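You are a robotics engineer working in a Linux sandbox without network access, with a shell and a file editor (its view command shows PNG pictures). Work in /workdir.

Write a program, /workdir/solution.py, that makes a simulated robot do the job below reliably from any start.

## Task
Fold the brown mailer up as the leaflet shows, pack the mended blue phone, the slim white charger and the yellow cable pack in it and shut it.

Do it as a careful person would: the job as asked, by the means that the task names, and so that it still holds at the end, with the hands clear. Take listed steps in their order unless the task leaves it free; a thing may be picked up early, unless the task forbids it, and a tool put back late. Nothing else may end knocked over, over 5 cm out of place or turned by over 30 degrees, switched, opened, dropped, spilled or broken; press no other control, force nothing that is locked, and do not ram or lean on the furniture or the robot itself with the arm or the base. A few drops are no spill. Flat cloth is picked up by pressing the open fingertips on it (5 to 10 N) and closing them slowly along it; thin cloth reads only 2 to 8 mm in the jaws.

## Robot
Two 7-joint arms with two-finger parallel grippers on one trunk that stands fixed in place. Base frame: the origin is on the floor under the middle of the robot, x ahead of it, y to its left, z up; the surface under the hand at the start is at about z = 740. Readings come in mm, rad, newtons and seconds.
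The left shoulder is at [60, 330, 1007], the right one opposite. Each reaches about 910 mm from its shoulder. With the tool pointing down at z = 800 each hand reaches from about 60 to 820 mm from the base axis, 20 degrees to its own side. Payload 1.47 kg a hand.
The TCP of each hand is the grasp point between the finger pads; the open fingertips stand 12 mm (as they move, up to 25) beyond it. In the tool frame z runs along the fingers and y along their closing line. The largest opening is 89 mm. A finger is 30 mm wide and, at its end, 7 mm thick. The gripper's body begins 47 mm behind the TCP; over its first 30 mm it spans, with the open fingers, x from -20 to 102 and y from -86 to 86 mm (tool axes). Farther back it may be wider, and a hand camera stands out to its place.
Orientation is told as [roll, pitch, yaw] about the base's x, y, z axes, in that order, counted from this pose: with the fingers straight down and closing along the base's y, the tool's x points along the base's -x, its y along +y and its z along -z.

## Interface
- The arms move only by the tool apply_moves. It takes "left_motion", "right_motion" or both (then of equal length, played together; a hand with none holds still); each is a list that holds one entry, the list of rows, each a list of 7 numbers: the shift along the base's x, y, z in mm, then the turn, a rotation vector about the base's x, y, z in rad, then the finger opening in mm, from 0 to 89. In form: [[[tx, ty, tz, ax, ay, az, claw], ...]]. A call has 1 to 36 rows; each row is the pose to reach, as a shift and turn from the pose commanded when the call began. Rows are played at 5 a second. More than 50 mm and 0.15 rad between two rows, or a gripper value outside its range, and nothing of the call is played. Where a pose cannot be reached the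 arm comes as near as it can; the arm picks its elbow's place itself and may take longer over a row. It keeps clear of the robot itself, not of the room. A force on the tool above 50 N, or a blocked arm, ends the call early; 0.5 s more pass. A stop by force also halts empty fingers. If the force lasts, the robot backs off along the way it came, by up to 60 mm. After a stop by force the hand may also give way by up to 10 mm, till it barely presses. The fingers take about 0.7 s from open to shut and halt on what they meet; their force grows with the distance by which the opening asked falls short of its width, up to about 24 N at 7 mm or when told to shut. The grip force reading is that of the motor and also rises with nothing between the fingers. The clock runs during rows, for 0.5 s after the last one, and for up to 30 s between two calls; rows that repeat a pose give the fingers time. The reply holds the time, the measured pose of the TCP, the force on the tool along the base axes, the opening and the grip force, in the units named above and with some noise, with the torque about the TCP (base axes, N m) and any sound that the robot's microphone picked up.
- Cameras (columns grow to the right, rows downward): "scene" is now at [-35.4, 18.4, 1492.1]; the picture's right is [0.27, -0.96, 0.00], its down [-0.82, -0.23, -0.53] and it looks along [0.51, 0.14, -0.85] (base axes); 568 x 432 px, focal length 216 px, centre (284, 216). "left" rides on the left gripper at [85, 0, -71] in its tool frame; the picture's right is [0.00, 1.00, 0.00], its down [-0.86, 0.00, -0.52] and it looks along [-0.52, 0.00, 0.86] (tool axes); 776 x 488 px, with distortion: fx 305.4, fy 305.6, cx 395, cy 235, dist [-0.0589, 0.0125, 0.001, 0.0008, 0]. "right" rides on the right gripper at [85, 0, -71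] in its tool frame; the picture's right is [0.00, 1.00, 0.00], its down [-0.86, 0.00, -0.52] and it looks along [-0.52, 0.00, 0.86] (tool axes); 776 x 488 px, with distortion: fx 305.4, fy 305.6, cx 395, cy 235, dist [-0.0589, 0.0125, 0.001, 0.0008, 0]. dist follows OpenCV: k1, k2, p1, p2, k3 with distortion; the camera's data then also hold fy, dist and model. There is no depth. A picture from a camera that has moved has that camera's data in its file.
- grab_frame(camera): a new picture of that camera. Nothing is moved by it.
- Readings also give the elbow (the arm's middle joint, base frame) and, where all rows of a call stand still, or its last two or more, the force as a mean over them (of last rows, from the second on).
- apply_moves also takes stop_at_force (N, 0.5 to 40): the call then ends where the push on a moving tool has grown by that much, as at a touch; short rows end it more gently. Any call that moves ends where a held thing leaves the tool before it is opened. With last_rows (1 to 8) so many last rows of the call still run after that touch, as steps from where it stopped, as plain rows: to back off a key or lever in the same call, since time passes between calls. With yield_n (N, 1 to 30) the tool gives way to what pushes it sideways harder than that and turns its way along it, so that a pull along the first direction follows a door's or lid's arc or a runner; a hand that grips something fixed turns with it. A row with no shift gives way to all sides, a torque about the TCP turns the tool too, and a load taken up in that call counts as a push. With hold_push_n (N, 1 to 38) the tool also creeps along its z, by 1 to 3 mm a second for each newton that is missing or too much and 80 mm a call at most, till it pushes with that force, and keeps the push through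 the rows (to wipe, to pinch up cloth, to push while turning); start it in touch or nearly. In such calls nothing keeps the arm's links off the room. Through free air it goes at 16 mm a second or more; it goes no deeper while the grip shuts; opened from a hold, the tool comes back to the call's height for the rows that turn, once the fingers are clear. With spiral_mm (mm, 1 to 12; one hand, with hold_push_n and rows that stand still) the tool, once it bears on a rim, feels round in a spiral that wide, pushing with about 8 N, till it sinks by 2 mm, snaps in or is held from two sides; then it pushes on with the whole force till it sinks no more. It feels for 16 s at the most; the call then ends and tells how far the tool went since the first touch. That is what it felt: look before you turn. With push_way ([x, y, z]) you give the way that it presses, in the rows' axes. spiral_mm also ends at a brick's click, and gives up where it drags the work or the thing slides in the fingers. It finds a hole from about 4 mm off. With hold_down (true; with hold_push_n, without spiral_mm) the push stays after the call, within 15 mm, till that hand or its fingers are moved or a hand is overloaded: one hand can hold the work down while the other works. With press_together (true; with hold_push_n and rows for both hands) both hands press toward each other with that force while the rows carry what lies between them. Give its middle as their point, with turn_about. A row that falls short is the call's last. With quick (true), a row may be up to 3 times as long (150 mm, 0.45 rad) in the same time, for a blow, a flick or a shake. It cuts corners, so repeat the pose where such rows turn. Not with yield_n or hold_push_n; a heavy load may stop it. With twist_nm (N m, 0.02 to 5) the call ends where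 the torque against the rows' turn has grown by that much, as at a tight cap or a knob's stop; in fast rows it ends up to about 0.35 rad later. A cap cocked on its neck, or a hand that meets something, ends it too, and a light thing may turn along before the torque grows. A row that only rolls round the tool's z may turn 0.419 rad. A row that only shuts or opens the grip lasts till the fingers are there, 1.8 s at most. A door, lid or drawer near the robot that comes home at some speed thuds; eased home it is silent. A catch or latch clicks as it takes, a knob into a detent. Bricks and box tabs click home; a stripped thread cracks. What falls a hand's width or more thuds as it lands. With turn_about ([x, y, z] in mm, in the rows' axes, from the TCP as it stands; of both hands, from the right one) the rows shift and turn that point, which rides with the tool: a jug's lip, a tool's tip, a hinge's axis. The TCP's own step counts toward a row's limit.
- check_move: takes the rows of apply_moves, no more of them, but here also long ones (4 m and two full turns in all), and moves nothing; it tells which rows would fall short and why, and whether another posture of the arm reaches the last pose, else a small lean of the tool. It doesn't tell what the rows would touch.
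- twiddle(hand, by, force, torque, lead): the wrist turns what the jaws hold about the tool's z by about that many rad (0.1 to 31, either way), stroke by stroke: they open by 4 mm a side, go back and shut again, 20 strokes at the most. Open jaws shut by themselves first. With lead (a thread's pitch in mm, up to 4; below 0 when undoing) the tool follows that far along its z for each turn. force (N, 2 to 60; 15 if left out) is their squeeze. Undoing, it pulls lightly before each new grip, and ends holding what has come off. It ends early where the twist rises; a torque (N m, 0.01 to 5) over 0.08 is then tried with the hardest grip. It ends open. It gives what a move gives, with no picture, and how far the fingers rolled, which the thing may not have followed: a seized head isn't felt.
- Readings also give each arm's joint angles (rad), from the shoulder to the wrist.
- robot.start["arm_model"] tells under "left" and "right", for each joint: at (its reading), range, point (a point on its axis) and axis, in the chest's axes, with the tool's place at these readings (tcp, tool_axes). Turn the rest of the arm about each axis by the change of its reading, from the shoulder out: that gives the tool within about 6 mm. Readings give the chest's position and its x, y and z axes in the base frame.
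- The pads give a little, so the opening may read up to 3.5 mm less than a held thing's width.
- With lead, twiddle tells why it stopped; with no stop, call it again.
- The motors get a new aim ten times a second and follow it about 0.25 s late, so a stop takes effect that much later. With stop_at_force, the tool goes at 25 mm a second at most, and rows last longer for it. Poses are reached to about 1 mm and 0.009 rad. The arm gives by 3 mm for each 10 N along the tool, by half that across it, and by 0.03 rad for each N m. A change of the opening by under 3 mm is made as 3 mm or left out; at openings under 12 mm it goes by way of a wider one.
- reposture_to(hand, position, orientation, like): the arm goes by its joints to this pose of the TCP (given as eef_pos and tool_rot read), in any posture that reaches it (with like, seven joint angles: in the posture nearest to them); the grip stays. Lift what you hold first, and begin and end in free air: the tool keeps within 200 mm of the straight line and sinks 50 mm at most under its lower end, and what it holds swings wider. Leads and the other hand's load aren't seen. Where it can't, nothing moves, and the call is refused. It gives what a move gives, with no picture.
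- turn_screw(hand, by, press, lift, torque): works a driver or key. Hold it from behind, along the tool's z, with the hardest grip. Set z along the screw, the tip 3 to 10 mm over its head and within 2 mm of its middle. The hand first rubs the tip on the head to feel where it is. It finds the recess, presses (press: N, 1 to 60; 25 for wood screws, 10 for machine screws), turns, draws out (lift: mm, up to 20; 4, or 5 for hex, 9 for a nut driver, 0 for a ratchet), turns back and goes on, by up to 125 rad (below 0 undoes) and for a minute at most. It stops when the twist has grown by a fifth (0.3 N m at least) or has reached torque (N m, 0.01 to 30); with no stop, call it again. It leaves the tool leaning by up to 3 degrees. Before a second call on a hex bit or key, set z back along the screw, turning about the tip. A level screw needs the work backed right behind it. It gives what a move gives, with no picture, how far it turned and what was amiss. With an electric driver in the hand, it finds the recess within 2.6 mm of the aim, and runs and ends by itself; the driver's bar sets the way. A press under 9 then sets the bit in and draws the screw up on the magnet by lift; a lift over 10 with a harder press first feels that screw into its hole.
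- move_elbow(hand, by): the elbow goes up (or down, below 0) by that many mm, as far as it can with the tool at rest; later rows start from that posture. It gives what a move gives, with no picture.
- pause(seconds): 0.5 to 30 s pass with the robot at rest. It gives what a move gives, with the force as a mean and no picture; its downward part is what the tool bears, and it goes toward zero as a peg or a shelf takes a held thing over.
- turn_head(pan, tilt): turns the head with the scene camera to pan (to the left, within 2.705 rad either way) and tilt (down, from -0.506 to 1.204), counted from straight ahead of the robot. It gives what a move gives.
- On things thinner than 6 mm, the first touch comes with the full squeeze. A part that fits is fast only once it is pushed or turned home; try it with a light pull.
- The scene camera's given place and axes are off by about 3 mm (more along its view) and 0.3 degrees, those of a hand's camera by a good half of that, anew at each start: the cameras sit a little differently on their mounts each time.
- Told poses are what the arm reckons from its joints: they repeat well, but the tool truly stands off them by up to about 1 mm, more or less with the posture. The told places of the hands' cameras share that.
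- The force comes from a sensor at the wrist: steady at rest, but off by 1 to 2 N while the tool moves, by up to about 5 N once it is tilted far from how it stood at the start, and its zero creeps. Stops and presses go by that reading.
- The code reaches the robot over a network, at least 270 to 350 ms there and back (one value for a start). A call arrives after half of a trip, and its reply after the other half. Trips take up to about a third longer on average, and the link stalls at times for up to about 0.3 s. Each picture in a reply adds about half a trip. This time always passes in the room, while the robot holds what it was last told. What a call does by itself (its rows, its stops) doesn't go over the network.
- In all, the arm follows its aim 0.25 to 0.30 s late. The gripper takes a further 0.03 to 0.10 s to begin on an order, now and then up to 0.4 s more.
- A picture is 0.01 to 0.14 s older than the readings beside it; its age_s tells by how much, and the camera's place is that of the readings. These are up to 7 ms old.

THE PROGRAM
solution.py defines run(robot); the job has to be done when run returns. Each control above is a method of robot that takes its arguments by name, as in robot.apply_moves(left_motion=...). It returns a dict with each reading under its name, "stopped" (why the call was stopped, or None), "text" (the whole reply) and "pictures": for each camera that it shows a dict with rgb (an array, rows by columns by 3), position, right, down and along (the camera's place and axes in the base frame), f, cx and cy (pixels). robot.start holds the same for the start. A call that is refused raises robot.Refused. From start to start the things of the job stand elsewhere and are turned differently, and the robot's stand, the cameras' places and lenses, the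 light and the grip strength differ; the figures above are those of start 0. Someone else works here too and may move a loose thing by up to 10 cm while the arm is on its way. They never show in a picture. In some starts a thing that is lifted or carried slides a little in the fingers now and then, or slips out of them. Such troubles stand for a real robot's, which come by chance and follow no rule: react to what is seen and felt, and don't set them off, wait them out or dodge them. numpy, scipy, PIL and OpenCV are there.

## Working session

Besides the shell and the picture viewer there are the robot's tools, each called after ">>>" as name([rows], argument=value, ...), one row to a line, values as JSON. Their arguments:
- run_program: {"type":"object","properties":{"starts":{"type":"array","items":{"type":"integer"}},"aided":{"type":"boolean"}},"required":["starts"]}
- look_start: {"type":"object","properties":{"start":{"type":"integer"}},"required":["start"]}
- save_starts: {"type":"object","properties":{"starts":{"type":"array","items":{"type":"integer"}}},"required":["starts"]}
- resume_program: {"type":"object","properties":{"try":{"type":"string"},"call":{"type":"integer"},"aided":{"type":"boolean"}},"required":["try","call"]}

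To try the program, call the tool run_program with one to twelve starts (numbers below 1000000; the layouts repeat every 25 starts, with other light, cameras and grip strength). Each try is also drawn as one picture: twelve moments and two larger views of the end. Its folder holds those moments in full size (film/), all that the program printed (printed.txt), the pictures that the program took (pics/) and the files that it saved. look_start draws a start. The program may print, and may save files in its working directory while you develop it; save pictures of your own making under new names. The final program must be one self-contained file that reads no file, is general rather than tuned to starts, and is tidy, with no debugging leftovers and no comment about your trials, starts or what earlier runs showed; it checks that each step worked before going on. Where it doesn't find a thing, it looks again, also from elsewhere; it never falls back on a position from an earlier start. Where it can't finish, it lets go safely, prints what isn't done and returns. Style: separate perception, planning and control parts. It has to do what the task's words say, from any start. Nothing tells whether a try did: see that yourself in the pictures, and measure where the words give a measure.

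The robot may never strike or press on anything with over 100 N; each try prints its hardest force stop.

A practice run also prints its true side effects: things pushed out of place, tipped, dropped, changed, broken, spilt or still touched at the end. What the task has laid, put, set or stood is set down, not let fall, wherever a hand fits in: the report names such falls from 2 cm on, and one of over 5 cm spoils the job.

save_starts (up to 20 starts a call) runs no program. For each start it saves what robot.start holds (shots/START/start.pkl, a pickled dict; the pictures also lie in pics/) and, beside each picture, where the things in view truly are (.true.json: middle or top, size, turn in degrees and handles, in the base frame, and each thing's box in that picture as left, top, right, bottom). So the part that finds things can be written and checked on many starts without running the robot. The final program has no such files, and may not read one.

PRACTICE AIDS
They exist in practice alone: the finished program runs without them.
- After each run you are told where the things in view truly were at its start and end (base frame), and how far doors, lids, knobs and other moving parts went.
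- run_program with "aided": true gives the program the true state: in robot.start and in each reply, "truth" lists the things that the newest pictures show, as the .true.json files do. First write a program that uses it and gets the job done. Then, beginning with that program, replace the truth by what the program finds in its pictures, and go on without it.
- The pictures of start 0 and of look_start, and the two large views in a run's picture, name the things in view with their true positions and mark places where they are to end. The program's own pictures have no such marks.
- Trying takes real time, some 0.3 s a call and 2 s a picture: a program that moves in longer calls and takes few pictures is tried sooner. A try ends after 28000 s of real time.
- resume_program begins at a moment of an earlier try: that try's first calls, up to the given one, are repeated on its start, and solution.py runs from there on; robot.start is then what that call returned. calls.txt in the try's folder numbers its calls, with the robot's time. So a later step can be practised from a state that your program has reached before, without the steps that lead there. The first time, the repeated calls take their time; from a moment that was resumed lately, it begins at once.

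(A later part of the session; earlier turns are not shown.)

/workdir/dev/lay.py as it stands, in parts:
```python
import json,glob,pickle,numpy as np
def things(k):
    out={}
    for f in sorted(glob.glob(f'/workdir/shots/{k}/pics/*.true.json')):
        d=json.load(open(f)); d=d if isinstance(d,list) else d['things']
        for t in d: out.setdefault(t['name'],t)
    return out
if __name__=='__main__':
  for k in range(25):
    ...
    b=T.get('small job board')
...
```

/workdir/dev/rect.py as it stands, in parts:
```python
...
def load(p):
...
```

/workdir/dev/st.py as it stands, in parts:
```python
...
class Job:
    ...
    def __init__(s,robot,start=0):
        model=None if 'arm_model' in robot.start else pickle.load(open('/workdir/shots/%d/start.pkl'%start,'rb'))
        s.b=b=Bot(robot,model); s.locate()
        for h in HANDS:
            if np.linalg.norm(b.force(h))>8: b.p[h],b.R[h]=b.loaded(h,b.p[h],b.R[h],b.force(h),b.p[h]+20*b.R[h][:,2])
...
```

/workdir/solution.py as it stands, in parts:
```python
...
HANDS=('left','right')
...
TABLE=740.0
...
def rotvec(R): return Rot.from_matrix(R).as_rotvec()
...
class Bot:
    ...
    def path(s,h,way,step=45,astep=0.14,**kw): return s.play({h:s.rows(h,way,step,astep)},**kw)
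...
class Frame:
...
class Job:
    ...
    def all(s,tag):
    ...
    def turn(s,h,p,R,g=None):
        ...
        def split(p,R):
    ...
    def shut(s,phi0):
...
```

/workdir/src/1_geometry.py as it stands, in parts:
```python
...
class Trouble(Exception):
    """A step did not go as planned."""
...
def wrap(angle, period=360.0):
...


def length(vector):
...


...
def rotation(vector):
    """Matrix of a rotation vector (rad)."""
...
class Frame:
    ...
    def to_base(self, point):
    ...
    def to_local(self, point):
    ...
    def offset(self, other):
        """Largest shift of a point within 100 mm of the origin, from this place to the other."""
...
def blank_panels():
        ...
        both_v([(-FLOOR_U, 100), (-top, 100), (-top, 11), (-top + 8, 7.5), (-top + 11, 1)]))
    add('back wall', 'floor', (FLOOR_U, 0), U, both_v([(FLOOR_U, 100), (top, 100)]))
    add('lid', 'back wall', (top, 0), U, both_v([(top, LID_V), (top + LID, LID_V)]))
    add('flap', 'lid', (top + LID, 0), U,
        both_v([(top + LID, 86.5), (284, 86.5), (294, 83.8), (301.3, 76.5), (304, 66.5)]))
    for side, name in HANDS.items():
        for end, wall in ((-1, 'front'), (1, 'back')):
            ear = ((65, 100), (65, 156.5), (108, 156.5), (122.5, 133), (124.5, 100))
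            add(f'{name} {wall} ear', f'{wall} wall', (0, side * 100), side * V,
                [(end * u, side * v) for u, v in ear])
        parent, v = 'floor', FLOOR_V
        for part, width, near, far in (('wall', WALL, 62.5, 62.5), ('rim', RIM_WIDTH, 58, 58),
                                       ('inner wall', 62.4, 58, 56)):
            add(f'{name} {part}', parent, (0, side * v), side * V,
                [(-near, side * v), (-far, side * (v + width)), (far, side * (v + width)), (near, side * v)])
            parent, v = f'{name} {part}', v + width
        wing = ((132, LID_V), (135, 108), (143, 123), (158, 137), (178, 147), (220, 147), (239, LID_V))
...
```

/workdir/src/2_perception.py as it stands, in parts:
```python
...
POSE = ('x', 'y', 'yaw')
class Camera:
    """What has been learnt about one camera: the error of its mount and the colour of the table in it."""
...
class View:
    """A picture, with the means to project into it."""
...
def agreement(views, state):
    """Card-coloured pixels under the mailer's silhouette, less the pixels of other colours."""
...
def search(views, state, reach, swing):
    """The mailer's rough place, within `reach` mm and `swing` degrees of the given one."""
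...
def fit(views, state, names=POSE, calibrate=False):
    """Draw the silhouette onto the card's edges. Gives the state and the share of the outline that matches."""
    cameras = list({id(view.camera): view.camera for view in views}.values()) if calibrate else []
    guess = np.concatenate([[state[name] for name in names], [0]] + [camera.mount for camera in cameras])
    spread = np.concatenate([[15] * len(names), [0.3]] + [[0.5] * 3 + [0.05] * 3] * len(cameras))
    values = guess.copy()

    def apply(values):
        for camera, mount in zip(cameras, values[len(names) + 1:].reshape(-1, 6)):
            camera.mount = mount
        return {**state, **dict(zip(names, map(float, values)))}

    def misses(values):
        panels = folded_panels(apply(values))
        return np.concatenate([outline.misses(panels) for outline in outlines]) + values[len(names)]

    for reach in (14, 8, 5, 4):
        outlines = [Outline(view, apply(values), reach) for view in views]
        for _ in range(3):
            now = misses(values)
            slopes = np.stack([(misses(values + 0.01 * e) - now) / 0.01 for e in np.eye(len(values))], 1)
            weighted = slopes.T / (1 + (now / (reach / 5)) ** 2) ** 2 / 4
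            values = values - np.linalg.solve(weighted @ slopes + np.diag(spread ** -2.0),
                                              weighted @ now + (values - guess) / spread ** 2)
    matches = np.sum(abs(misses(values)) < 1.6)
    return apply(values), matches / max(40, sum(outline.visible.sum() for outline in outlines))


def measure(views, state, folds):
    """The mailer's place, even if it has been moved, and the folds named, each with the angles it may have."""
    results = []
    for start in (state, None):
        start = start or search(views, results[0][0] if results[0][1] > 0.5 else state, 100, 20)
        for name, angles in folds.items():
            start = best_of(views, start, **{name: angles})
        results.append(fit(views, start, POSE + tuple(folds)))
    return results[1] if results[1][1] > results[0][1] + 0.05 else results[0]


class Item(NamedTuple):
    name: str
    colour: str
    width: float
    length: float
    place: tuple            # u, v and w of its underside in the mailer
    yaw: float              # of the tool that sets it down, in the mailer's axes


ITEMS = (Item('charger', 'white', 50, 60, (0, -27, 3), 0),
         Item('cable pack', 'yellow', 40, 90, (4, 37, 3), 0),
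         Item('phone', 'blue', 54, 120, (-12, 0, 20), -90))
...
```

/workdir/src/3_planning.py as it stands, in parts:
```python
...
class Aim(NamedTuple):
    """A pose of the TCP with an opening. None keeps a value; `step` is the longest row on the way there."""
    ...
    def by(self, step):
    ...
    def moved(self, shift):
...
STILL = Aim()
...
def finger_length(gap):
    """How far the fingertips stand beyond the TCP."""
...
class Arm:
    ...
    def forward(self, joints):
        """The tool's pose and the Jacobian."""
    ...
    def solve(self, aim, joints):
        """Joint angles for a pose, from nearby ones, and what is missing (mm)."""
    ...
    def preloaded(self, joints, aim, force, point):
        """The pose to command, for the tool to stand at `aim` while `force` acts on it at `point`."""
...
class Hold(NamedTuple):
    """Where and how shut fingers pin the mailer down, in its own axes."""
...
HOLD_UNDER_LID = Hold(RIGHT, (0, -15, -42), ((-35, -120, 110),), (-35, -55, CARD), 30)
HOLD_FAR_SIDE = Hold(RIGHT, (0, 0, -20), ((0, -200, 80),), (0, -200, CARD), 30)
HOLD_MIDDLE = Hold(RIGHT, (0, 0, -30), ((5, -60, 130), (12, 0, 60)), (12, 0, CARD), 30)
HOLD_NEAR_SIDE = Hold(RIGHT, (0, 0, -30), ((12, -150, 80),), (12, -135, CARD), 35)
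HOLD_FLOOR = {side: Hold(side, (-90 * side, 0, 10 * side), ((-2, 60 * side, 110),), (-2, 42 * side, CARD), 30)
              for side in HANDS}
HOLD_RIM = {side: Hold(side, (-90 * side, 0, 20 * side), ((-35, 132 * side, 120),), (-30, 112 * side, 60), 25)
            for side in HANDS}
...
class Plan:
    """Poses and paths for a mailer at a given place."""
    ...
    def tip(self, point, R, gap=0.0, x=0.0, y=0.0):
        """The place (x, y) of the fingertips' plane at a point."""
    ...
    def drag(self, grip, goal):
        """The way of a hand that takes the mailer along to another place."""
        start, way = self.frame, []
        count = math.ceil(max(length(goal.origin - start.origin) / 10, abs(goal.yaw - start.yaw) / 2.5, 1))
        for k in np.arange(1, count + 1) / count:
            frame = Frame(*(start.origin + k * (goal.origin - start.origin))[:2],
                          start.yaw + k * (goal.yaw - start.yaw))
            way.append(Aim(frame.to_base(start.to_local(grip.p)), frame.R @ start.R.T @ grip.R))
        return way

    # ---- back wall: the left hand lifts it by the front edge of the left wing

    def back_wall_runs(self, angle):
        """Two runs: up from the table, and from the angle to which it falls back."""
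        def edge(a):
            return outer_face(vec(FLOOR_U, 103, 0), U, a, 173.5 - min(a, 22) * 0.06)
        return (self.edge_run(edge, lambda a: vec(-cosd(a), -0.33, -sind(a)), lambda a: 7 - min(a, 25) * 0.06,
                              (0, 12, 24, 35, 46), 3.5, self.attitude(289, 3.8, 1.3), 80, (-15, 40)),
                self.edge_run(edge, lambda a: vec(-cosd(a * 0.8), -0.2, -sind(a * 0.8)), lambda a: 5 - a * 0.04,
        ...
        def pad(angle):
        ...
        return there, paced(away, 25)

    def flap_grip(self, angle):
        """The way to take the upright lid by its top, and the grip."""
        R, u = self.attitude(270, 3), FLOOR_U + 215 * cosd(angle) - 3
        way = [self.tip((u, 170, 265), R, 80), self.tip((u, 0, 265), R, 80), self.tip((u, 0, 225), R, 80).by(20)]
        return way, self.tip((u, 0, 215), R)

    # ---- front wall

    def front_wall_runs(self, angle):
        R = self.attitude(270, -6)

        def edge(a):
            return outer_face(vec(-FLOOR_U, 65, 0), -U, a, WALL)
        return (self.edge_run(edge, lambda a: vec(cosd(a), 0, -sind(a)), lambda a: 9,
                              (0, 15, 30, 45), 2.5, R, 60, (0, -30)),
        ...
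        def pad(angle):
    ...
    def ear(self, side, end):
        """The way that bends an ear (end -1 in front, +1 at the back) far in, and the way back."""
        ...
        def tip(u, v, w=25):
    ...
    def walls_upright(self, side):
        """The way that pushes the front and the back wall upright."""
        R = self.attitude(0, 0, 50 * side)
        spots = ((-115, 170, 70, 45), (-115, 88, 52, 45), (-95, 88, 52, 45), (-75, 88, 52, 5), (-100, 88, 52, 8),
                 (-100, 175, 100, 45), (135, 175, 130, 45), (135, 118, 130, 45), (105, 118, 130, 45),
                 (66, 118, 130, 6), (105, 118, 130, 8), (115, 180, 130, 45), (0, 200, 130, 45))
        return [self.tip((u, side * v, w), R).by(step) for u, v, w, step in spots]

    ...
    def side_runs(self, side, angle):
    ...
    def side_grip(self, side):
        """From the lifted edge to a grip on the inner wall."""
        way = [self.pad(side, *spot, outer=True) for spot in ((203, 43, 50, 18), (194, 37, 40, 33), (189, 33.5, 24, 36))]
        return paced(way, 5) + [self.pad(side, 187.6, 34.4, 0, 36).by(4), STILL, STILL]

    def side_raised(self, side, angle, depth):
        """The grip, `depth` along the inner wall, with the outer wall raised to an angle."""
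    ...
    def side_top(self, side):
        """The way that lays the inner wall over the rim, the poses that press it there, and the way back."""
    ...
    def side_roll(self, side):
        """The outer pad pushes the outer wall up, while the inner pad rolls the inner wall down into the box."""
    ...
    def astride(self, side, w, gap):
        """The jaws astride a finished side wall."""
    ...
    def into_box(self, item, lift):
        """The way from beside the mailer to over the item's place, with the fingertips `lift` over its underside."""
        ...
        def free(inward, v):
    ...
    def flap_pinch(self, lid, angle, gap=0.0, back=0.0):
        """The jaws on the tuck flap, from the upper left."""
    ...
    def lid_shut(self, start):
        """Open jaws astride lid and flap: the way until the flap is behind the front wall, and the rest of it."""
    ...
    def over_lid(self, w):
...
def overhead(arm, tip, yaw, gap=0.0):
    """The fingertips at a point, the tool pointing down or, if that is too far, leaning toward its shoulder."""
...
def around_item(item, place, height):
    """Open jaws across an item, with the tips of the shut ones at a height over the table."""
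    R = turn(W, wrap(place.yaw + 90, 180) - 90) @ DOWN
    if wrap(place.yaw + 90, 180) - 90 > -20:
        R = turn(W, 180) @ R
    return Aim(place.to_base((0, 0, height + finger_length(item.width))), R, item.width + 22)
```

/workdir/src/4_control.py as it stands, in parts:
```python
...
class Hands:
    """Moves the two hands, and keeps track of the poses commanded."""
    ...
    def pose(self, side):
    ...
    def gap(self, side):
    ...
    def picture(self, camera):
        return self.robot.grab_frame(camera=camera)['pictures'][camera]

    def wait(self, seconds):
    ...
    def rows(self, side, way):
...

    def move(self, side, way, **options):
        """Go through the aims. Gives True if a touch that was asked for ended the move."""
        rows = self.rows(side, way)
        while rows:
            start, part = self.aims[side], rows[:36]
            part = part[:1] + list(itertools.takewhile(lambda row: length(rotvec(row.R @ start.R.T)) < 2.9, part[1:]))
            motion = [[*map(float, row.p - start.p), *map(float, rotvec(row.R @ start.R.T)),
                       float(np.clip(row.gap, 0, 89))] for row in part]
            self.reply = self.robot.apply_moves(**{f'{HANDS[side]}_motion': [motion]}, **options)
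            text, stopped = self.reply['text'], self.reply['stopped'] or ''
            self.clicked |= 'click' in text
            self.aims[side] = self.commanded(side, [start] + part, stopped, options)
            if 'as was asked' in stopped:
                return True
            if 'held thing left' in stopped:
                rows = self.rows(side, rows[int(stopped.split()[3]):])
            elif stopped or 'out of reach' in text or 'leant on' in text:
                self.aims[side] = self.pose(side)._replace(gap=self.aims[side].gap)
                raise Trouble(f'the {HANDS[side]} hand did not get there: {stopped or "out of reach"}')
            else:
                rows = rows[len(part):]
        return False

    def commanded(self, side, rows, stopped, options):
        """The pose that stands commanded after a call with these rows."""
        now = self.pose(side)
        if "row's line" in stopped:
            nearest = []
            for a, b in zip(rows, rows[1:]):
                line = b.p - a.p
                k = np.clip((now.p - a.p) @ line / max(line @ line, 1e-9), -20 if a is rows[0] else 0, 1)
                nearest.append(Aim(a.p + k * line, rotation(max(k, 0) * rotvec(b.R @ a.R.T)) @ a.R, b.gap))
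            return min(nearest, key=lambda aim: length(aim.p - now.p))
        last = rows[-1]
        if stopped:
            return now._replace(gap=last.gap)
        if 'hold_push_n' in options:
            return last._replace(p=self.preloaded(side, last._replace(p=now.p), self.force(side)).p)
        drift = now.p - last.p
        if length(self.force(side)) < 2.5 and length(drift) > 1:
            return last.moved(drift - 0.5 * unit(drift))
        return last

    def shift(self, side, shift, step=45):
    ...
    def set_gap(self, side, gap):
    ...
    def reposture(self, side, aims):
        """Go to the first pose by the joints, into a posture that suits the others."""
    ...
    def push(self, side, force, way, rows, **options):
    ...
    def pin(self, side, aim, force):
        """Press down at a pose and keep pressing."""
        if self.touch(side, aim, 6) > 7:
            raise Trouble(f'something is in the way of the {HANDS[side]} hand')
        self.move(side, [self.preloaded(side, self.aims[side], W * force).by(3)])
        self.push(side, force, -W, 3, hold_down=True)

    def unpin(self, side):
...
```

```bash
cd /workdir; python3 - <<'E'
p='src/2_perception.py'; s=open(p).read()
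a=s.index("def measure("); b=s.index("class Item(")
s=s[:a]+'''def measure(views, state, shapes, free):
    """The mailer's place, even if it has been moved, with the best of some shapes and the `free` angles fitted."""
    def refined(start):
        start = max(({**start, **shape} for shape in shapes), key=lambda shaped: agreement(views, shaped))
        return fit(views, start, POSE + free)
    near = refined(state)
    far = refined(search(views, near[0] if near[1] > 0.5 else state, 100, 20))
    return far if far[1] > near[1] + 0.05 else near


'''+s[b:]
s=s.replace("[[0.5] * 3 + [0.05] * 3]","[[1.5] * 3 + [0.15] * 3]")
open(p,'w').write(s)
p='src/3_planning.py'; s=open(p).read()
s=s.replace("(-100, 175, 100, 45), (135, 175, 130, 45)","(-100, 175, 150, 45), (135, 175, 150, 45)").replace("(115, 180, 130, 45), (0, 200, 130, 45))","(115, 180, 150, 45), (0, 200, 170, 45))")
s=s.replace('''    R = turn(W, wrap(place.yaw + 90, 180) - 90) @ DOWN
    if wrap(place.yaw + 90, 180) - 90 > -20:
        R = turn(W, 180) @ R
    return Aim(place.to_base((0, 0, height + finger_length(item.width))), R, item.width + 22)
''','''    R = turn(W, grip_yaw(place)) @ DOWN
    return Aim(place.to_base((0, 0, height + finger_length(item.width))), R, item.width + 22)


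def grip_yaw(place):
    """Of the two ways to grip an item, the one with the camera away from the right shoulder."""
    return wrap(place.yaw + 100, 180) - 100
''')
open(p,'w').write(s)
p='src/4_control.py'; s=open(p).read()
s=s.replace("def move(self, side, way, **options):","def move(self, side, way, carrying=False, **options):").replace("if 'held thing left' in stopped:","if 'held thing left' in stopped and not carrying:")
open(p,'w').write(s)
E
cat > src/5_job.py <<'E'


# ======================================================================== the job

TRIES = 4
SIDE_SHAPES = {'flat': (0, 0, 0), 'pried': (0, 8, 9), 'raised': (50, 12, 9), 'topped': (50, 52, 10),
               'latched': (89.6, 82, 98)}


def side_shape(side, name):
    return {f'{HANDS[side]} {part}': angle for part, angle in zip(('wall', 'rim', 'inner wall'), SIDE_SHAPES[name])}


class Job:
    def __init__(self, robot):
        self.robot, self.hands = robot, Hands(robot)
        self.cameras = {name: Camera() for name in ('scene', *HANDS.values())}
        self.box = {}           # the mailer's place and the angles of its folds
        self.items = {}         # where each item was last seen
        self.holding = None     # the hold that pins the mailer down
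        self.carried = None     # the item in the right hand
        self.bench = None       # where both hands reach the mailer well

    @property
    def frame(self):
        return Frame(*(self.box[name] for name in POSE))

    @property
    def plan(self):
        return Plan(self.frame)

    def steps(self):
        yield 'find the mailer', self.survey
        yield 'raise the back wall', self.raise_back_wall
        yield 'crease the back wall', self.crease_back_wall
        yield 'draw the mailer between the hands', self.draw_by_lid
        yield 'raise the front wall', self.raise_front_wall
        yield 'crease the front wall', self.crease_front_wall
        yield 'fold the left ears in', lambda: self.fold_ears(LEFT, HOLD_NEAR_SIDE)
        yield 'fold the right ears in', lambda: self.fold_ears(RIGHT, HOLD_FLOOR[LEFT])
        yield 'roll the right side in', lambda: self.roll_side(RIGHT)
        yield 'roll the left side in', lambda: self.roll_side(LEFT)
        for item in ITEMS:
            yield f'pack the {item.name}', lambda item=item: self.pack(item)
        yield 'fold the right wing', lambda: self.fold_wing(RIGHT)
        yield 'fold the left wing', lambda: self.fold_wing(LEFT)
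        yield 'fold the tuck flap', self.fold_flap
        yield 'shut the lid', self.shut_lid

    def run(self):
        steps = list(self.steps())
        for index, (name, action) in enumerate(steps):
            if not self.attempt(name, action):
                self.give_up()
                print('Not done:', ', '.join(name for name, _ in steps[index:]))
                return
        print('The mailer is packed and shut.')

    def attempt(self, name, action):
        for _ in range(TRIES):
            try:
                action()
                return True
            except (Trouble, self.robot.Refused) as trouble:
                print(f'Could not {name}: {trouble}')
                self.back_off()
        return False

    # ---- coming and going

    def rise(self, side, **spot):
        """Take a hand to the place of its lookout, as it is turned."""
        lookout = self.plan.lookout(self.hands.arms[side], 270 if side == LEFT else 0, **spot)
        if length(lookout.p - self.hands.aims[side].p) > 12:
            self.hands.move(side, [Aim(lookout.p)])
        return lookout

    def to_lookout(self, side, **spot):
        lookout = self.rise(side, **spot)
        if length(rotvec(lookout.R @ self.hands.aims[side].R.T)) > 0.1:
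            self.hands.reposture(side, [lookout])

    def enter(self, side, way, work=()):
        """Turn a hand at its lookout, with its arm ready for the work, and take it down a way."""
        poses = [aim for aim in (*way, *work) if aim.p is not None]
        above = Aim(self.rise(side).p, way[0].R)
        self.hands.reposture(side, [above] + poses[(len(poses) - 1) % 3::3])
        self.hands.move(side, way)

    def hold(self, hold, *folds):
        """Pin the mailer down with one hand, while the other one's camera sees that it is where it was."""
        hands, watcher = self.hands, -hold.side
        if hold != self.holding or hands.force(hold.side)[2] < 0.6 * hold.force:
            self.release()
            self.observe(watcher, *folds)
            way, touch = self.plan.hold(hold)
            self.enter(hold.side, way, [touch])
            self.confirm(watcher)
            hands.pin(hold.side, touch, hold.force)
            self.holding = hold
        self.confirm(watcher, *folds)

    def release(self):
        if self.holding:
            hold, self.holding = self.holding, None
            self.hands.unpin(hold.side)
            self.hands.move(hold.side, self.plan.hold(hold)[0][::-1])
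            self.rise(hold.side)

    def back_off(self):
        """Take the hands off the work after a trouble."""
        for side in sorted(HANDS, key=lambda side: bool(self.holding) and self.holding.side == side):
            try:
                if self.holding and self.holding.side == side:
                    self.release()
                elif self.hands.aims[side].p[2] < TABLE + 270:
                    self.withdraw(side)
            except (Trouble, self.robot.Refused) as trouble:
                print(f'While backing off: {trouble}')

    def withdraw(self, side):
        hands = self.hands
        if hands.aims[side].gap < hands.gap(side) - 1.5 and not (self.carried and side == RIGHT):
            hands.set_gap(side, hands.gap(side) + 16)
        hands.shift(side, -hands.aims[side].R[:, 2] * 60, 15)
        hands.shift(side, W * max(0, TABLE + 270 - hands.aims[side].p[2]), 30)

    def give_up(self):
        """Set down what is carried."""
        if self.carried:
            try:
                aim = around_item(self.carried, self.items[self.carried], 5)._replace(gap=None)
                self.hands.move(RIGHT, [aim.moved(W * 250), aim.moved(W * 50)])
                self.set_down(aim)
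            except (Trouble, self.robot.Refused) as trouble:
                print(f'While setting the {self.carried.name} down: {trouble}')

    # ---- looking

    def view(self, name):
        return View(self.hands.picture(name), self.cameras[name])

    def survey(self):
        """Find the flat mailer and the items, and learn from the mailer how the hands' cameras sit."""
        hands = self.hands
        pictures = {name: hands.picture(name) for name in self.cameras} if self.box else self.robot.start['pictures']
        views = [View(picture, self.cameras[name]) for name, picture in pictures.items()]
        self.box = {**dict.fromkeys(PANELS, 0.0), **search(views, dict(x=480.0, y=150.0, yaw=0.0), 250, 60)}
        views = []
        for side, yaw, u, v in ((RIGHT, 270, 0, 190), (RIGHT, 0, -30, 180),
                                (LEFT, 0, 30, 90), (LEFT, 180, 0, 90), (LEFT, 270, -30, 180)):
            lookout = self.plan.lookout(hands.arms[side], yaw, u, v)
            hands.reposture(side, [lookout])
            if hands.aims[side].gap:
                hands.set_gap(side, 0)
            self.cameras[HANDS[side]].mount = np.zeros(6)
            views.append(self.view(HANDS[side]))
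        self.box, share = fit(views, search(views, self.box, 100, 20), calibrate=True)
        if share < 0.7:
            raise Trouble('the flat mailer is not seen')
        for item in ITEMS:
            self.items[item] = find_item(views[0], item, self.frame.to_base((60, -380, 0)), 280, 13)
        self.bench = Frame(max(484.0, self.box['x'] - 76), 290.0, 4.0)

    def observe(self, side, *folds, shapes=({},), **spot):
        """Measure the mailer's place, and the angles of the folds named, from a hand's lookout."""
        if folds:
            shapes = [{folds[0]: float(angle)} for angle in range(0, 110, 6)]
        for wider in (False, True):
            if wider:
                self.release()
                self.to_lookout(-side)
            self.to_lookout(side, **spot)
            views = [self.view(name) for name in (HANDS.values() if wider else [HANDS[side]])]
            start = search(views + [self.view('scene')], self.box, 200, 40) if wider else self.box
            box, share = measure(views, start, shapes, folds or ('lid',))
            if share > 0.5:
                self.box = box
                return
        raise Trouble('the mailer is not seen as it should be')

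    def confirm(self, side, *folds, **spot):
        frame, holding = self.frame, self.holding
        self.observe(side, *folds, **spot)
        if frame.offset(self.frame) > 8 or holding != self.holding:
            raise Trouble('the mailer has moved')

    def expect(self, side, fold, least):
        self.observe(side, fold)
        if self.box[fold] < least:
            raise Trouble(f'the {fold} stands at {self.box[fold]:.0f} degrees')

    # ---- moving the mailer

    def draw_by_lid(self):
        """Slide the mailer to the bench by its upright lid, unless it is there."""
        if self.frame.offset(self.bench) < 25:
            return
        hands = self.hands
        self.release()
        self.observe(LEFT)
        way, grip = self.plan.flap_grip(self.box['back wall'] + 0.7 * self.box['lid'])
        self.to_lookout(RIGHT)
        self.enter(LEFT, way[:2])
        self.confirm(RIGHT)
        self.rise(RIGHT, v=260)
        hands.move(LEFT, way[2:] + [grip, STILL, STILL])
        if not 1.5 < hands.gap(LEFT) < 6:
            raise Trouble('the lid is not in the jaws')
        hands.move(LEFT, self.plan.drag(hands.aims[LEFT], self.bench))
        self.arrive(LEFT, 70, 55)

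    def draw_by_wall(self):
        """Slide the mailer to the bench by its finished right side, unless it is there."""
        if self.frame.offset(self.bench) < 25:
            return
        hands = self.hands
        self.release()
        self.observe(LEFT)
        self.enter(RIGHT, [self.plan.astride(RIGHT, 100, 32)])
        self.confirm(LEFT)
        if hands.move(RIGHT, [self.plan.astride(RIGHT, 30, 32).by(5)], stop_at_force=6):
            raise Trouble('the fingers met the rim')
        hands.set_gap(RIGHT, 0)
        if not 6 < hands.gap(RIGHT) < 13:
            raise Trouble('the side wall is not in the jaws')
        hands.move(RIGHT, self.plan.drag(hands.aims[RIGHT], self.bench))
        self.arrive(RIGHT, 32, 80)

    def arrive(self, side, gap, lift):
        self.box.update(x=self.bench.x, y=self.bench.y, yaw=self.bench.yaw)
        self.hands.set_gap(side, gap)
        self.hands.shift(side, W * lift, 20)
        self.rise(side)
        self.observe(LEFT)
        if self.frame.offset(self.bench) >= 25:
            raise Trouble('the mailer did not come along')

    # ---- folding

    def raise_wall(self, wall, hold, runs, falls_to, over):
        self.hold(hold, wall)
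        angle = self.box[wall]
        if angle < 32:
            pry, lift = runs(self.plan, max(angle, falls_to))
            self.enter(LEFT, [pry.start.moved(pry.outward * 10 + W * 130)], over(self.plan))
            if angle < 0.7 * falls_to:
                self.hands.pry(LEFT, pry)
            self.hands.lift(LEFT, lift)
            self.hands.move(LEFT, over(self.plan))
            self.expect(LEFT, wall, 32)

    def raise_back_wall(self):
        self.raise_wall('back wall', HOLD_UNDER_LID, Plan.back_wall_runs, 8, Plan.back_wall_over)

    def raise_front_wall(self):
        self.draw_by_lid()
        self.raise_wall('front wall', HOLD_MIDDLE, Plan.front_wall_runs, 16, Plan.front_wall_over)

    def crease_wall(self, wall, hold, path, outward, force):
        """Bend a wall so far over that it springs back to upright."""
        self.hold(hold, wall)
        there, away = path(self.plan, self.box[wall])
        self.enter(LEFT, there)
        self.hands.push(LEFT, force, self.frame.R @ (-0.5 * outward - 0.87 * W), 16)
        self.hands.wait(8)
        self.hands.move(LEFT, away)
        self.box.update({f'{name} {wall.split()[0]} ear': -12.0 for name in HANDS.values()})
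        self.expect(LEFT, wall, 79)

    def crease_back_wall(self):
        self.crease_wall('back wall', HOLD_FAR_SIDE, Plan.back_wall_crease, U, 16)

    def crease_front_wall(self):
        self.draw_by_lid()
        self.crease_wall('front wall', HOLD_NEAR_SIDE, Plan.front_wall_crease, -U, 18)

    def fold_ears(self, side, hold):
        self.draw_by_lid()
        self.hold(hold)
        for end, wall in ((-1, 'front'), (1, 'back')):
            there, away = self.plan.ear(side, end)
            if end < 0:
                self.enter(side, there[:1], there)
            self.hands.move(side, there[1:])
            self.hands.wait(4)
            self.hands.move(side, away)
            self.box.update({f'{HANDS[side]} {wall} ear': 90.0, f'{wall} wall': 80.0})
        self.confirm(side)

    def roll_side(self, side):
        """Raise a side wall, and roll its inner wall over the ears until the tabs latch in the floor."""
        hands, wall = self.hands, f'{HANDS[side]} wall'
        shapes = [side_shape(side, name) for name in SIDE_SHAPES]
        (self.draw_by_lid if side == RIGHT else self.draw_by_wall)()
        self.hold(HOLD_FLOOR[-side])
        if side == RIGHT:
            self.enter(side, self.plan.walls_upright(side))
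            self.box.update({'front wall': 88.0, 'back wall': 88.0})
        self.observe(side, shapes=shapes)
        plan = self.plan
        if self.box[wall] < 30:
            self.raise_side(side)
        else:
            self.enter(side, [plan.pad(side, 230, 160, 0, 30)], plan.side_roll(side))
        self.box.update(side_shape(side, 'topped'))
        there, presses, away = plan.side_top(side)
        hands.move(side, there)
        hands.move(side, [hands.preloaded(side, aim, W * force).by(2) for aim, force in presses] + [STILL] * 6)
        hands.move(side, away)
        latched = self.latch(side)
        self.observe(side, shapes=shapes)
        if not latched or self.box[wall] < 80:
            raise Trouble('the tabs did not latch')
        self.bench = Frame(480.0, 175.0, -24.0)

    def raise_side(self, side):
        hands, plan = self.hands, self.plan
        pry, lift = plan.side_runs(side, 16)
        self.enter(side, [pry.start.moved(pry.outward * 10 + W * 100)], plan.side_roll(side))
        hands.pry(side, pry)
        hands.lift(side, lift)
        hands.move(side, plan.side_grip(side))
        if not 1.5 < hands.gap(side) < 6:
            raise Trouble('the inner wall is not in the jaws')
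        depth = 22.0
        for angles in ((10, 20, 30), (40, 50, 60), (70, 80, 86)):
            hands.move(side, [plan.side_raised(side, angle, depth).by(6) for angle in angles])
            if angles[-1] > 50:
                depth += np.clip((-hands.force(side) @ hands.aims[side].R[:, 2] - 2) * 0.4, -3, 3)
        hands.wait(3)
        self.box.update(side_shape(side, 'raised'))
        hands.move(side, [plan.side_raised(side, angle, depth).by(12) for angle in (76, 66, 56, 50)]
                   + [Aim(gap=40), STILL, plan.pad(side, 200, 130, 40, 32).by(12)])

    def latch(self, side):
        hands, plan = self.hands, self.plan
        hands.clicked = False
        hands.move(side, plan.side_roll(side))
        home = plan.astride(side, 25, 0)
        for force in (18, 26, 34, 42):
            hands.move(side, [hands.preloaded(side, home, W * force).by(2)] + [STILL] * 3)
            if hands.clicked:
                break
        hands.move(side, [home.moved(W).by(3)])
        hands.set_gap(side, 30)
        hands.move(side, [plan.astride(side, 100, 30), plan.pad(side, 190, 150, 30, 0)])
        return hands.clicked

    # ---- packing

    def pack(self, item):
        self.release()
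        if not self.carried:
            self.draw_by_wall()
            self.to_lookout(LEFT, v=230)
            place = self.locate(item)
            if self.is_inside(place):
                return
            self.pick(item, place)
        self.put(item)

    def is_inside(self, place):
        u, v, _ = self.frame.to_local(place.origin)
        return abs(u) < 45 and abs(v) < 75

    def locate(self, item):
        """Look for an item from above: where it was last seen, then from higher up and from elsewhere."""
        hands, last = self.hands, self.items.get(item)
        spots = [(last.origin + W * height, grip_yaw(last)) for height in (170, 300) if last]
        spots += [(self.frame.to_base((u, v, 300)), 270) for u, v in ((0, -200), (150, -380), (-50, -380), (-30, -60))]
        for spot, yaw in spots:
            aim = overhead(hands.arms[RIGHT], spot, yaw, 89)
            hands.shift(RIGHT, W * max(0, TABLE + 190 - hands.aims[RIGHT].p[2]))
            hands.move(RIGHT, [Aim(aim.p, gap=89)])
            hands.reposture(RIGHT, [aim])
            place = find_item(self.view('right'), item, spot, 0.8 * (spot[2] - TABLE), 13)
            if place:
                self.items[item] = place
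                return place
        raise Trouble(f'the {item.name} is not seen')

    def pick(self, item, place):
        hands = self.hands
        hands.move(RIGHT, [around_item(item, place, 130), around_item(item, place, 50)])
        seen = find_item(self.view('right'), item, place.origin, 20, 13)
        if not seen or length(seen.origin - place.origin) > 10:
            raise Trouble(f'the {item.name} has moved')
        self.items[item] = seen = Frame(seen.x, seen.y, place.yaw + wrap(seen.yaw - place.yaw, 180) / 2)
        hands.move(RIGHT, [around_item(item, seen, 32)])
        if hands.touch(RIGHT, around_item(item, seen, 4), 12) > 6:
            raise Trouble(f'a finger met the top of the {item.name}')
        hands.shift(RIGHT, W * 6)
        hands.set_gap(RIGHT, 0)
        if abs(hands.gap(RIGHT) - item.width) > 5:
            raise Trouble(f'the {item.name} is not in the jaws')
        self.carried = item
        self.carry([hands.aims[RIGHT].moved(W * 90).by(25)])

    def carry(self, way, **options):
        try:
            return self.hands.move(RIGHT, way, carrying=True, **options)
        finally:
            if self.hands.gap(RIGHT) < 10:
                x, y, _ = self.hands.pose(RIGHT).p
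                self.items[self.carried], self.carried = Frame(x, y, 90.0), None
                raise Trouble('the item slipped out of the fingers')

    def put(self, item):
        self.observe(LEFT, v=230)
        way = self.plan.into_box(item, 5)
        self.carry(way[:1])
        self.confirm(LEFT, v=230)
        way = self.plan.into_box(item, 5)
        self.carry(way[1:3])
        self.set_down(way[3].moved(-W * 22))
        self.hands.move(RIGHT, [self.plan.tip((item.place[0] - 15, item.place[1], 150), way[3].R, item.width + 9)])
        self.items[item] = Frame(*way[3].p[:2], 90.0)
        place = find_item(self.view('right'), item, way[3].p, 40, item.place[2] + 12)
        self.hands.move(RIGHT, [self.plan.tip((-30, -200, 170), way[3].R, 89)])
        if not place or not self.is_inside(place):
            raise Trouble(f'the {item.name} is not seen in the mailer')

    def set_down(self, aim):
        if not self.carry([aim.moved(W * 22).by(4), aim.moved(W * 4).by(4), aim.moved(-W * 24).by(1)], stop_at_force=3):
            raise Trouble('nothing bears the item')
        self.hands.set_gap(RIGHT, self.hands.gap(RIGHT) + 9)
        self.carried = None
        self.hands.shift(RIGHT, W * 25, 10)

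    # ---- shutting

    def fold_wing(self, side):
        wing = f'{HANDS[side]} wing'
        self.draw_by_wall()
        self.hold(HOLD_RIM[-side], wing)
        there, away = self.plan.wing(side)
        self.enter(side, there)
        self.hands.wait(3)
        self.hands.move(side, away)
        self.expect(side, wing, 78)

    def fold_flap(self):
        hands = self.hands
        self.draw_by_wall()
        self.hold(HOLD_RIM[RIGHT], 'flap')
        plan, start = self.plan, self.box['flap']
        over = [plan.flap_pinch(0, angle).by(8) for angle in np.linspace(start, 100, 11)[1:]]
        self.enter(LEFT, [plan.flap_pinch(0, start, 70, 90), plan.flap_pinch(0, start, 70).by(15)], over)
        hands.set_gap(LEFT, 0)
        if not 1.5 < hands.gap(LEFT) < 6:
            raise Trouble('the flap is not in the jaws')
        hands.move(LEFT, over + [STILL] * 3 + [plan.flap_pinch(0, angle).by(15) for angle in (85, 70, 55)])
        hands.set_gap(LEFT, 30)
        hands.move(LEFT, [plan.flap_pinch(0, 55, 30, 70).by(15)])
        self.expect(LEFT, 'flap', 38)

    def shut_lid(self):
        hands = self.hands
        self.draw_by_wall()
        self.hold(HOLD_RIM[RIGHT], 'lid')
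        plan = self.plan
        tuck, rest = plan.lid_shut(max(0.0, self.box['lid'] + self.box['back wall'] - 90))
        self.enter(LEFT, tuck)
        self.release()
        hands.move(LEFT, rest + [plan.over_lid(110).by(15), STILL, STILL, plan.over_lid(68).by(3)])
        hands.push(LEFT, 10, -W, 8)
        hands.wait(2)
        hands.unpin(LEFT)
        hands.move(LEFT, [plan.over_lid(150)])
        self.box.update(lid=91.0, flap=90.0)
        self.to_lookout(LEFT)
        hands.wait(5)
        self.expect(LEFT, 'lid', 86)


def run(robot):
    Job(robot).run()
E
cat > dev/dbg.py <<'E'


# ---------------- dev layer
import sys, json, pickle, traceback, time
np.set_printoptions(suppress=True, precision=1, linewidth=250)
LOG = open('log.txt', 'w')
def log(*a): print(*a, file=LOG, flush=True)
SHORT = {'front wall':'fw','back wall':'bw','left front ear':'lfe','right front ear':'rfe','left back ear':'lbe','right back ear':'rbe','left wall':'low','left rim':'lwt','left inner wall':'liw','right wall':'row','right rim':'rwt','right inner wall':'riw','lid':'lid','left wing':'llw','right wing':'rlw','flap':'tf'}
class D: job=None; ang={}; pose=None; things={}; calls=0; obs=[]; piv={}; pics=[]; last={}
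PIV={'fw':(-61.5,0),'bw':(61.5,0),'low':(0,103.2),'row':(0,-103.2)}
def absorb(r):
    D.calls+=1; piv={}
    for t in r.get('truth',[]):
        n=t['name']; D.things[n]=t
        if 'now' in t and n.startswith('brown'):
            k='lid' if n=='brown mailer lid' else ''.join(w[0] for w in n.split()[2:]); D.ang[k]=t['now']
            if k in PIV: piv[k]=t['pivot'][:2]
        if n=='brown mailer': D.pose=vec(*t['centre'][:2],wrap(t['yaw']+90)); piv['c']=t['centre'][:2]
    if len(piv)>=4:
        A=np.array([PIV.get(k,(0,0)) for k in piv],float); B=np.array(list(piv.values()),float); a,b=A-A.mean(0),B-B.mean(0)
        y=math.degrees(math.atan2((a[:,0]*b[:,1]-a[:,1]*b[:,0]).sum(),(a*b).sum())); D.pose=vec(*(B.mean(0)-turn(W,y)[:2,:2]@A.mean(0)),y)
class Proxy:
    def __init__(s,r): s.r=r; s.start=r.start; s.Refused=r.Refused; absorb(r.start); D.calls=0
    def __getattr__(s,n):
        def call(**kw):
            try: r=getattr(s.r,n)(**kw)
            except s.Refused as e: D.calls+=1; log('REFUSED',n,str(e)[:200]); raise
            absorb(r)
            if n=='grab_frame': D.pics.append(D.calls); return r
            j=D.job; h=kw.get('hand') or ('left' if 'left_motion' in kw else 'right' if 'right_motion' in kw else None)
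            if h is None or not j.box: return r
            f=sys._getframe(1); names=[]
            while f and len(names)<3:
                if f.f_code.co_name not in ('move','<lambda>','attempt','run','shift','_attempt','_observe'): names.append(f.f_code.co_name)
                if f.f_code.co_name=='attempt': break
                f=f.f_back
            R=Rotation.from_euler('xyz',r[h+'_tool_rot']).as_matrix()@DOWN; F=j.frame
            ch=' '.join('%s=%.0f'%(k,v) for k,v in D.ang.items() if abs(v-D.last.get(k,0))>1.5); D.last.update({k:v for k,v in D.ang.items() if abs(v-D.last.get(k,0))>1.5})
            if D.pose is not None and np.abs(D.pose-D.last.get('@',0)).max()>1.2: ch+=' @%.0f,%.0f,%.1f'%tuple(D.pose); D.last['@']=D.pose
            ex=[l[-130:] for l in r['text'].split('\n') if not (l.startswith(('t:','left_','right_','chest','head','taken')) or 'joints allow' in l or 'as was asked' in l)]
            q=np.array(r[h+'_joint angles'])
            log('#%d %ds'%(D.calls,r['t']),'<'.join(names),h[0],'%.0f,%.0f,%.0f'%tuple(F.to_local(vec(*r[h+'_eef_pos'])+R[:,2]*finger_length(r[h+'_finger_gap']))),'F %.0f,%.0f,%.0f'%tuple(F.R.T@vec(*r[h+'_contact_force'])),'g%.0f'%r[h+'_finger_gap'],ch,*ex,('q'+str(q)) if n=='reposture_to' or abs(q[::2]).max()>2.9 else '')
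            return r
        return call
def true_state():
    s={n:D.ang.get(k,0.0) for n,k in SHORT.items()}; s.update(zip(POSE,map(float,D.pose))); return s
_measure=measure
def measure(views,state,shapes,free):
    box,share=_measure(views,state,shapes,free)
    rec=dict(pics=D.pics[-len(views):] if len(views)==1 else D.pics[-3:-1],state=state,shapes=shapes,free=free,box=box,share=share,mounts={n:c.mount for n,c in D.job.cameras.items()},grey={n:c.grey for n,c in D.job.cameras.items()})
    if D.pose is None: log('OBS',D.pics[-1],'%.1f,%.1f,%.1f'%tuple(box[n] for n in POSE),'share %.2f'%share,*['%s=%.0f'%(SHORT[n],box[n]) for n in free])
    else:
        t=true_state(); rec['true']=t; e=vec(*(box[n]-t[n] for n in POSE)); e[:2]=turn(W,-t['yaw'])[:2,:2]@e[:2]
        names=set(free)|{n for s in shapes for n in s if n.endswith('wall') and 'inner' not in n}
        bad=abs(e[:2]).max()>3.5 or abs(e[2])>1.5 or share<=0.5 or any(abs(box[n]-t[n])>12 for n in names)
        log('OBS','BAD' if bad else '',D.pics[-1],'err',e,'share %.2f'%share,*['%s=%.0f(%.0f)'%(SHORT[n],box[n],t[n]) for n in names])
        if bad and RESCUE: box,share={**box,**t},1.0
    D.obs.append(rec); pickle.dump(D.obs,open('obs.pkl','wb'))
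    return box,share
_find=find_item
TN={'charger':'slim white charger','cable pack':'yellow cable pack','phone':'mended blue phone'}
def find_item(view,item,near,reach,height):
    p=_find(view,item,near,reach,height); t=D.things.get(TN[item.name])
    if t:
        T=Frame(*t['centre'][:2],t['yaw']+(90 if t['size'][0]<t['size'][1] else 0)); bad=p is None or length(p.origin-T.origin)>7 or abs(wrap(p.yaw-T.yaw,180))>8
        log('ITEM','BAD' if bad else '',D.pics[-1],item.name,None if p is None else (p.origin-T.origin)[:2],None if p is None else '%.0f'%wrap(p.yaw-T.yaw,180),'true',t['centre'],t.get('tilt'))
        if bad and RESCUE and length(T.origin[:2]-near[:2])<reach*1.4: p=T
    else: log('ITEM',D.pics[-1],item.name,p and (p.origin[:2],p.yaw))
    return p
_att=Job.attempt
def _attempt(self,name,action):
    if name==STOP_AT: raise SystemExit
    def logged():
        log('== %s (call %d)'%(name,D.calls))
        pickle.dump(dict(box=self.box,items={i.name:p and (p.x,p.y,p.yaw) for i,p in self.items.items()},holding=self.holding and tuple(self.holding),bench=self.bench and (self.bench.x,self.bench.y,self.bench.yaw),cams={n:(c.mount,c.grey) for n,c in self.cameras.items()},aims={s:tuple(a) for s,a in self.hands.aims.items()},name=name,model={k:v for k,v in self.robot.start.items() if k in('arm_model','chest axes','chest position')}),open('state_%d.pkl'%D.calls,'wb'))
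        try: action()
        except Trouble as e: log('TROUBLE',name,e); raise
        if name=='find the mailer':
            log('CAL',[c.mount.round(2).tolist() for c in list(self.cameras.values())[1:]],'err',None if D.pose is None else vec(*(self.box[n] for n in POSE))-D.pose,D.pics)
    return _att(self,name,logged)
Job.attempt=_attempt
def run(robot):
    p=Proxy(robot); saved=None
    if RESUME:
        import glob
        for f in RESUME:
            s=pickle.load(open(f,'rb'))
            if all(length(s['aims'][k][0]-vec(*robot.start[h+'_eef_pos']))<(25 if s['holding'] and s['holding'][0]==k else 3) for k,h in HANDS.items()): saved=s; D.calls=int(f.split('_')[-1][:-4])
        p.start={**robot.start,**saved['model']}
    D.job=j=Job(p)
    if saved:
        j.box=saved['box']; j.items={i:saved['items'][i.name] and Frame(*saved['items'][i.name]) for i in ITEMS}; j.holding=saved['holding'] and Hold(*saved['holding']); j.bench=Frame(*saved['bench'])
        for n,(m,g) in saved['cams'].items(): j.cameras[n].mount,j.cameras[n].grey=m,g
        j.hands.aims={s:Aim(*a) for s,a in saved['aims'].items()}
        steps=list(j.steps()); k=[n for n,_ in steps].index(saved['name']); j.steps=lambda:steps[k:]
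    try: j.run()
    except SystemExit: pass
    except Exception: log(traceback.format_exc()); print(traceback.format_exc()[-600:])
    log('END',j.hands.reply['t'],' '.join('%s=%.0f'%kv for kv in D.ang.items()))
E
cat > mk <<'E'
#!/bin/bash
# mk final | mk [python settings]
cd /workdir
if [ "$1" = final ]; then cat src/*.py > solution.py; else
(cat src/*.py dev/dbg.py; echo "RESCUE=True; STOP_AT=None; RESUME=None"; echo "$1") > solution.py; fi
python3 -m py_compile solution.py; python3 -m pyflakes solution.py 2>/dev/null | head
E
./mk; wc -l src/*
```

```text
  152 src/1_geometry.py
  255 src/2_perception.py
  429 src/3_planning.py
  163 src/4_control.py
  478 src/5_job.py
 1477 total
```

```bash
cd /workdir; cat > dev/mock.py <<'E'
import sys,pickle,glob; sys.path.insert(0,'/workdir/dev')
exec(''.join(open(f).read() for f in sorted(glob.glob('/workdir/src/*.py'))))
from lay import things
np.set_printoptions(suppress=True,precision=1)
def stack():
    f=sys._getframe(1); n=[]
    while f: n.append(f.f_code.co_name); f=f.f_back
    return n
class Mock:
    class Refused(Exception): pass
    def __init__(s,k):
        s.k=k; s.start=pickle.load(open('/workdir/shots/%d/start.pkl'%k,'rb')); s.r=dict(s.start); s.t=0; s.n=0; s.pics=0; s.seen=set()
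        s.arm={h:Arm(s.start,sd) for sd,h in HANDS.items()}; s.q={h:np.array(s.start[h+'_joint angles']) for h in s.arm}
        s.a={h:Aim(vec(*s.start[h+'_eef_pos']),Rotation.from_euler('xyz',s.start[h+'_tool_rot']).as_matrix()@DOWN,89) for h in s.arm}
    def set(s,h,a,q=None):
        s.a[h]=a; s.q[h],e=s.arm[h].solve(a,s.q[h] if q is None else np.array(q)); n=stack(); key=n[n.index('attempt')-1]
        key=tuple(x for x in n[2:n.index('attempt')] if x not in('move','<lambda>'))
        q=s.q[h]
        if (e>2 or abs(q[6])>3.0 or abs(q[4])>2.9 or q[5]<0.1) and (key[-1],h) not in s.seen: s.seen.add((key[-1],h)); print(s.k,h,key,'e %.0f'%e,q,a.p)
        g=a.gap
        if g<3: g=3 if {'draw_by_lid','raise_side','fold_flap'}&set(n) else 9 if 'draw_by_wall' in n else J.cur.width if {'pick','put'}&set(n) else 0
        s.r.update({h+'_eef_pos':a.p,h+'_tool_rot':Rotation.from_matrix(a.R@DOWN.T).as_euler('xyz'),h+'_joint angles':q,h+'_finger_gap':g})
    def apply_moves(s,**kw):
        h='left' if 'left_motion' in kw else 'right'; a=s.a[h]; rows=np.array(kw[h+'_motion'][0]); s.n+=1; s.t+=len(rows)*.2+.9
        d=np.diff(np.vstack([np.zeros(7),rows]),axis=0); assert np.linalg.norm(d[:,:3],axis=1).max()<50 and len(rows)<=36
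        touch='stop_at_force' in kw and 'draw_by_wall' not in stack()
        for r in rows[:-6] if touch and len(rows)>6 else rows: s.set(h,Aim(a.p+r[:3],rotation(r[3:6])@a.R,r[6]))
        s.r[h+'_contact_force']=[0,0,kw['hold_push_n'] if kw.get('hold_down') else 0]
        s.r.update(text='click',stopped="as was asked row's line" if touch else None); return dict(s.r)
    def reposture_to(s,hand,position,orientation,like):
        q0=s.q[hand]; p0=s.a[hand].p; s.n+=1; s.t+=3
        s.set(hand,Aim(vec(*position),Rotation.from_euler('xyz',orientation).as_matrix()@DOWN,s.a[hand].gap),like)
        P=np.array([s.arm[hand].forward(q0+(s.q[hand]-q0)*k)[0] for k in np.linspace(0,1,9)]); dev=np.linalg.norm(P-np.linspace(p0,position,9),axis=1).max()
        if dev>90: print(s.k,hand,'swing %.0f'%dev,stack()[2:5],q0,s.q[hand])
        return dict(s.r)
    def pause(s,seconds): s.t+=seconds; return dict(s.r)
    def grab_frame(s,camera): s.pics+=1; return dict(pictures={camera:None})
View=lambda *a:None
def search(v,st,*a): return dict(x=M['centre'][0],y=M['centre'][1],yaw=wrap(M['yaw']+90)) if 'lid' not in st else st
def fit(v,st,**k): return st,1
def measure(v,st,shapes,free):
    st=dict(st); n=stack()
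    if 'expect' in n: st[free[0]]={'raise_wall':50,'crease_wall':85,'fold_wing':93,'fold_flap':50,'shut_lid':91}[n[n.index('expect')+1]]
    if len(shapes)==5 and list(shapes[0])[0].replace('wall','rim') in st and st[list(shapes[0])[1]]>0: st.update(shapes[-1])
    return st,1
def find_item(v,item,near,reach,h):
    J.cur=item
    if 'put' in stack(): return Frame(*near[:2],0)
    t=T[{'charger':'slim white charger','cable pack':'yellow cable pack','phone':'mended blue phone'}[item.name]]
    return Frame(*t['centre'][:2],t['yaw']+(90 if t['size'][0]<t['size'][1] else 0))
for k in map(int,sys.argv[1:]):
    T=things(k); M=T['brown mailer']; m=Mock(k); J=Job(m); J.run(); print(k,'t %d calls %d pics %d'%(m.t,m.n,m.pics))
E
python3 dev/mock.py 0
```

```text
0 right ('enter', 'hold', 'raise_wall', 'raise_back_wall') e 0 [ 2.   0.  -1.2  2.4 -1.3 -0.1 -0.7] [340.5 134.6 945.8]
0 right ('unpin', 'release', 'hold', 'crease_wall', 'crease_back_wall') e 0 [ 1.8  1.  -1.   2.  -0.8 -0.6 -0.5] [359.4 214.5 749.4]
0 right ('unpin', 'release', 'draw_by_lid') e 0 [ 0.8  0.4  0.1  2.4  0.5  0.1 -2.4] [353.4  70.3 749.9]
0 right ('reposture', 'enter', 'fold_ears') e 0 [0.6 0.1 0.  2.  1.1 0.8 3. ] [ 466.1  107.8 1024.3]
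0 right ('reposture', 'enter', 'roll_side') e 0 [ 1.   0.1 -0.4  2.   1.1  0.9  3. ] [ 466.1  107.8 1024.3]
0 right ('reposture', 'enter', 'fold_wing') e 0 [ 0.3 -0.5  0.5  2.6  1.6  0.5  3.1] [ 379.4   22.8 1024.3]
0 left ('enter', 'fold_wing') e 18 [-0.4  1.4  0.8  0.3  0.1  2.   2.7] [670.8 351.6 872.7]
0 left swing 182 ['to_lookout', 'observe', 'expect'] [-0.2  1.8  0.5 -0.   0.9  2.8  3.3] [-0.  -0.  -0.   1.9 -0.   1.3  1.1]
The mailer is packed and shut.
0 t 904 calls 307 pics 68
```

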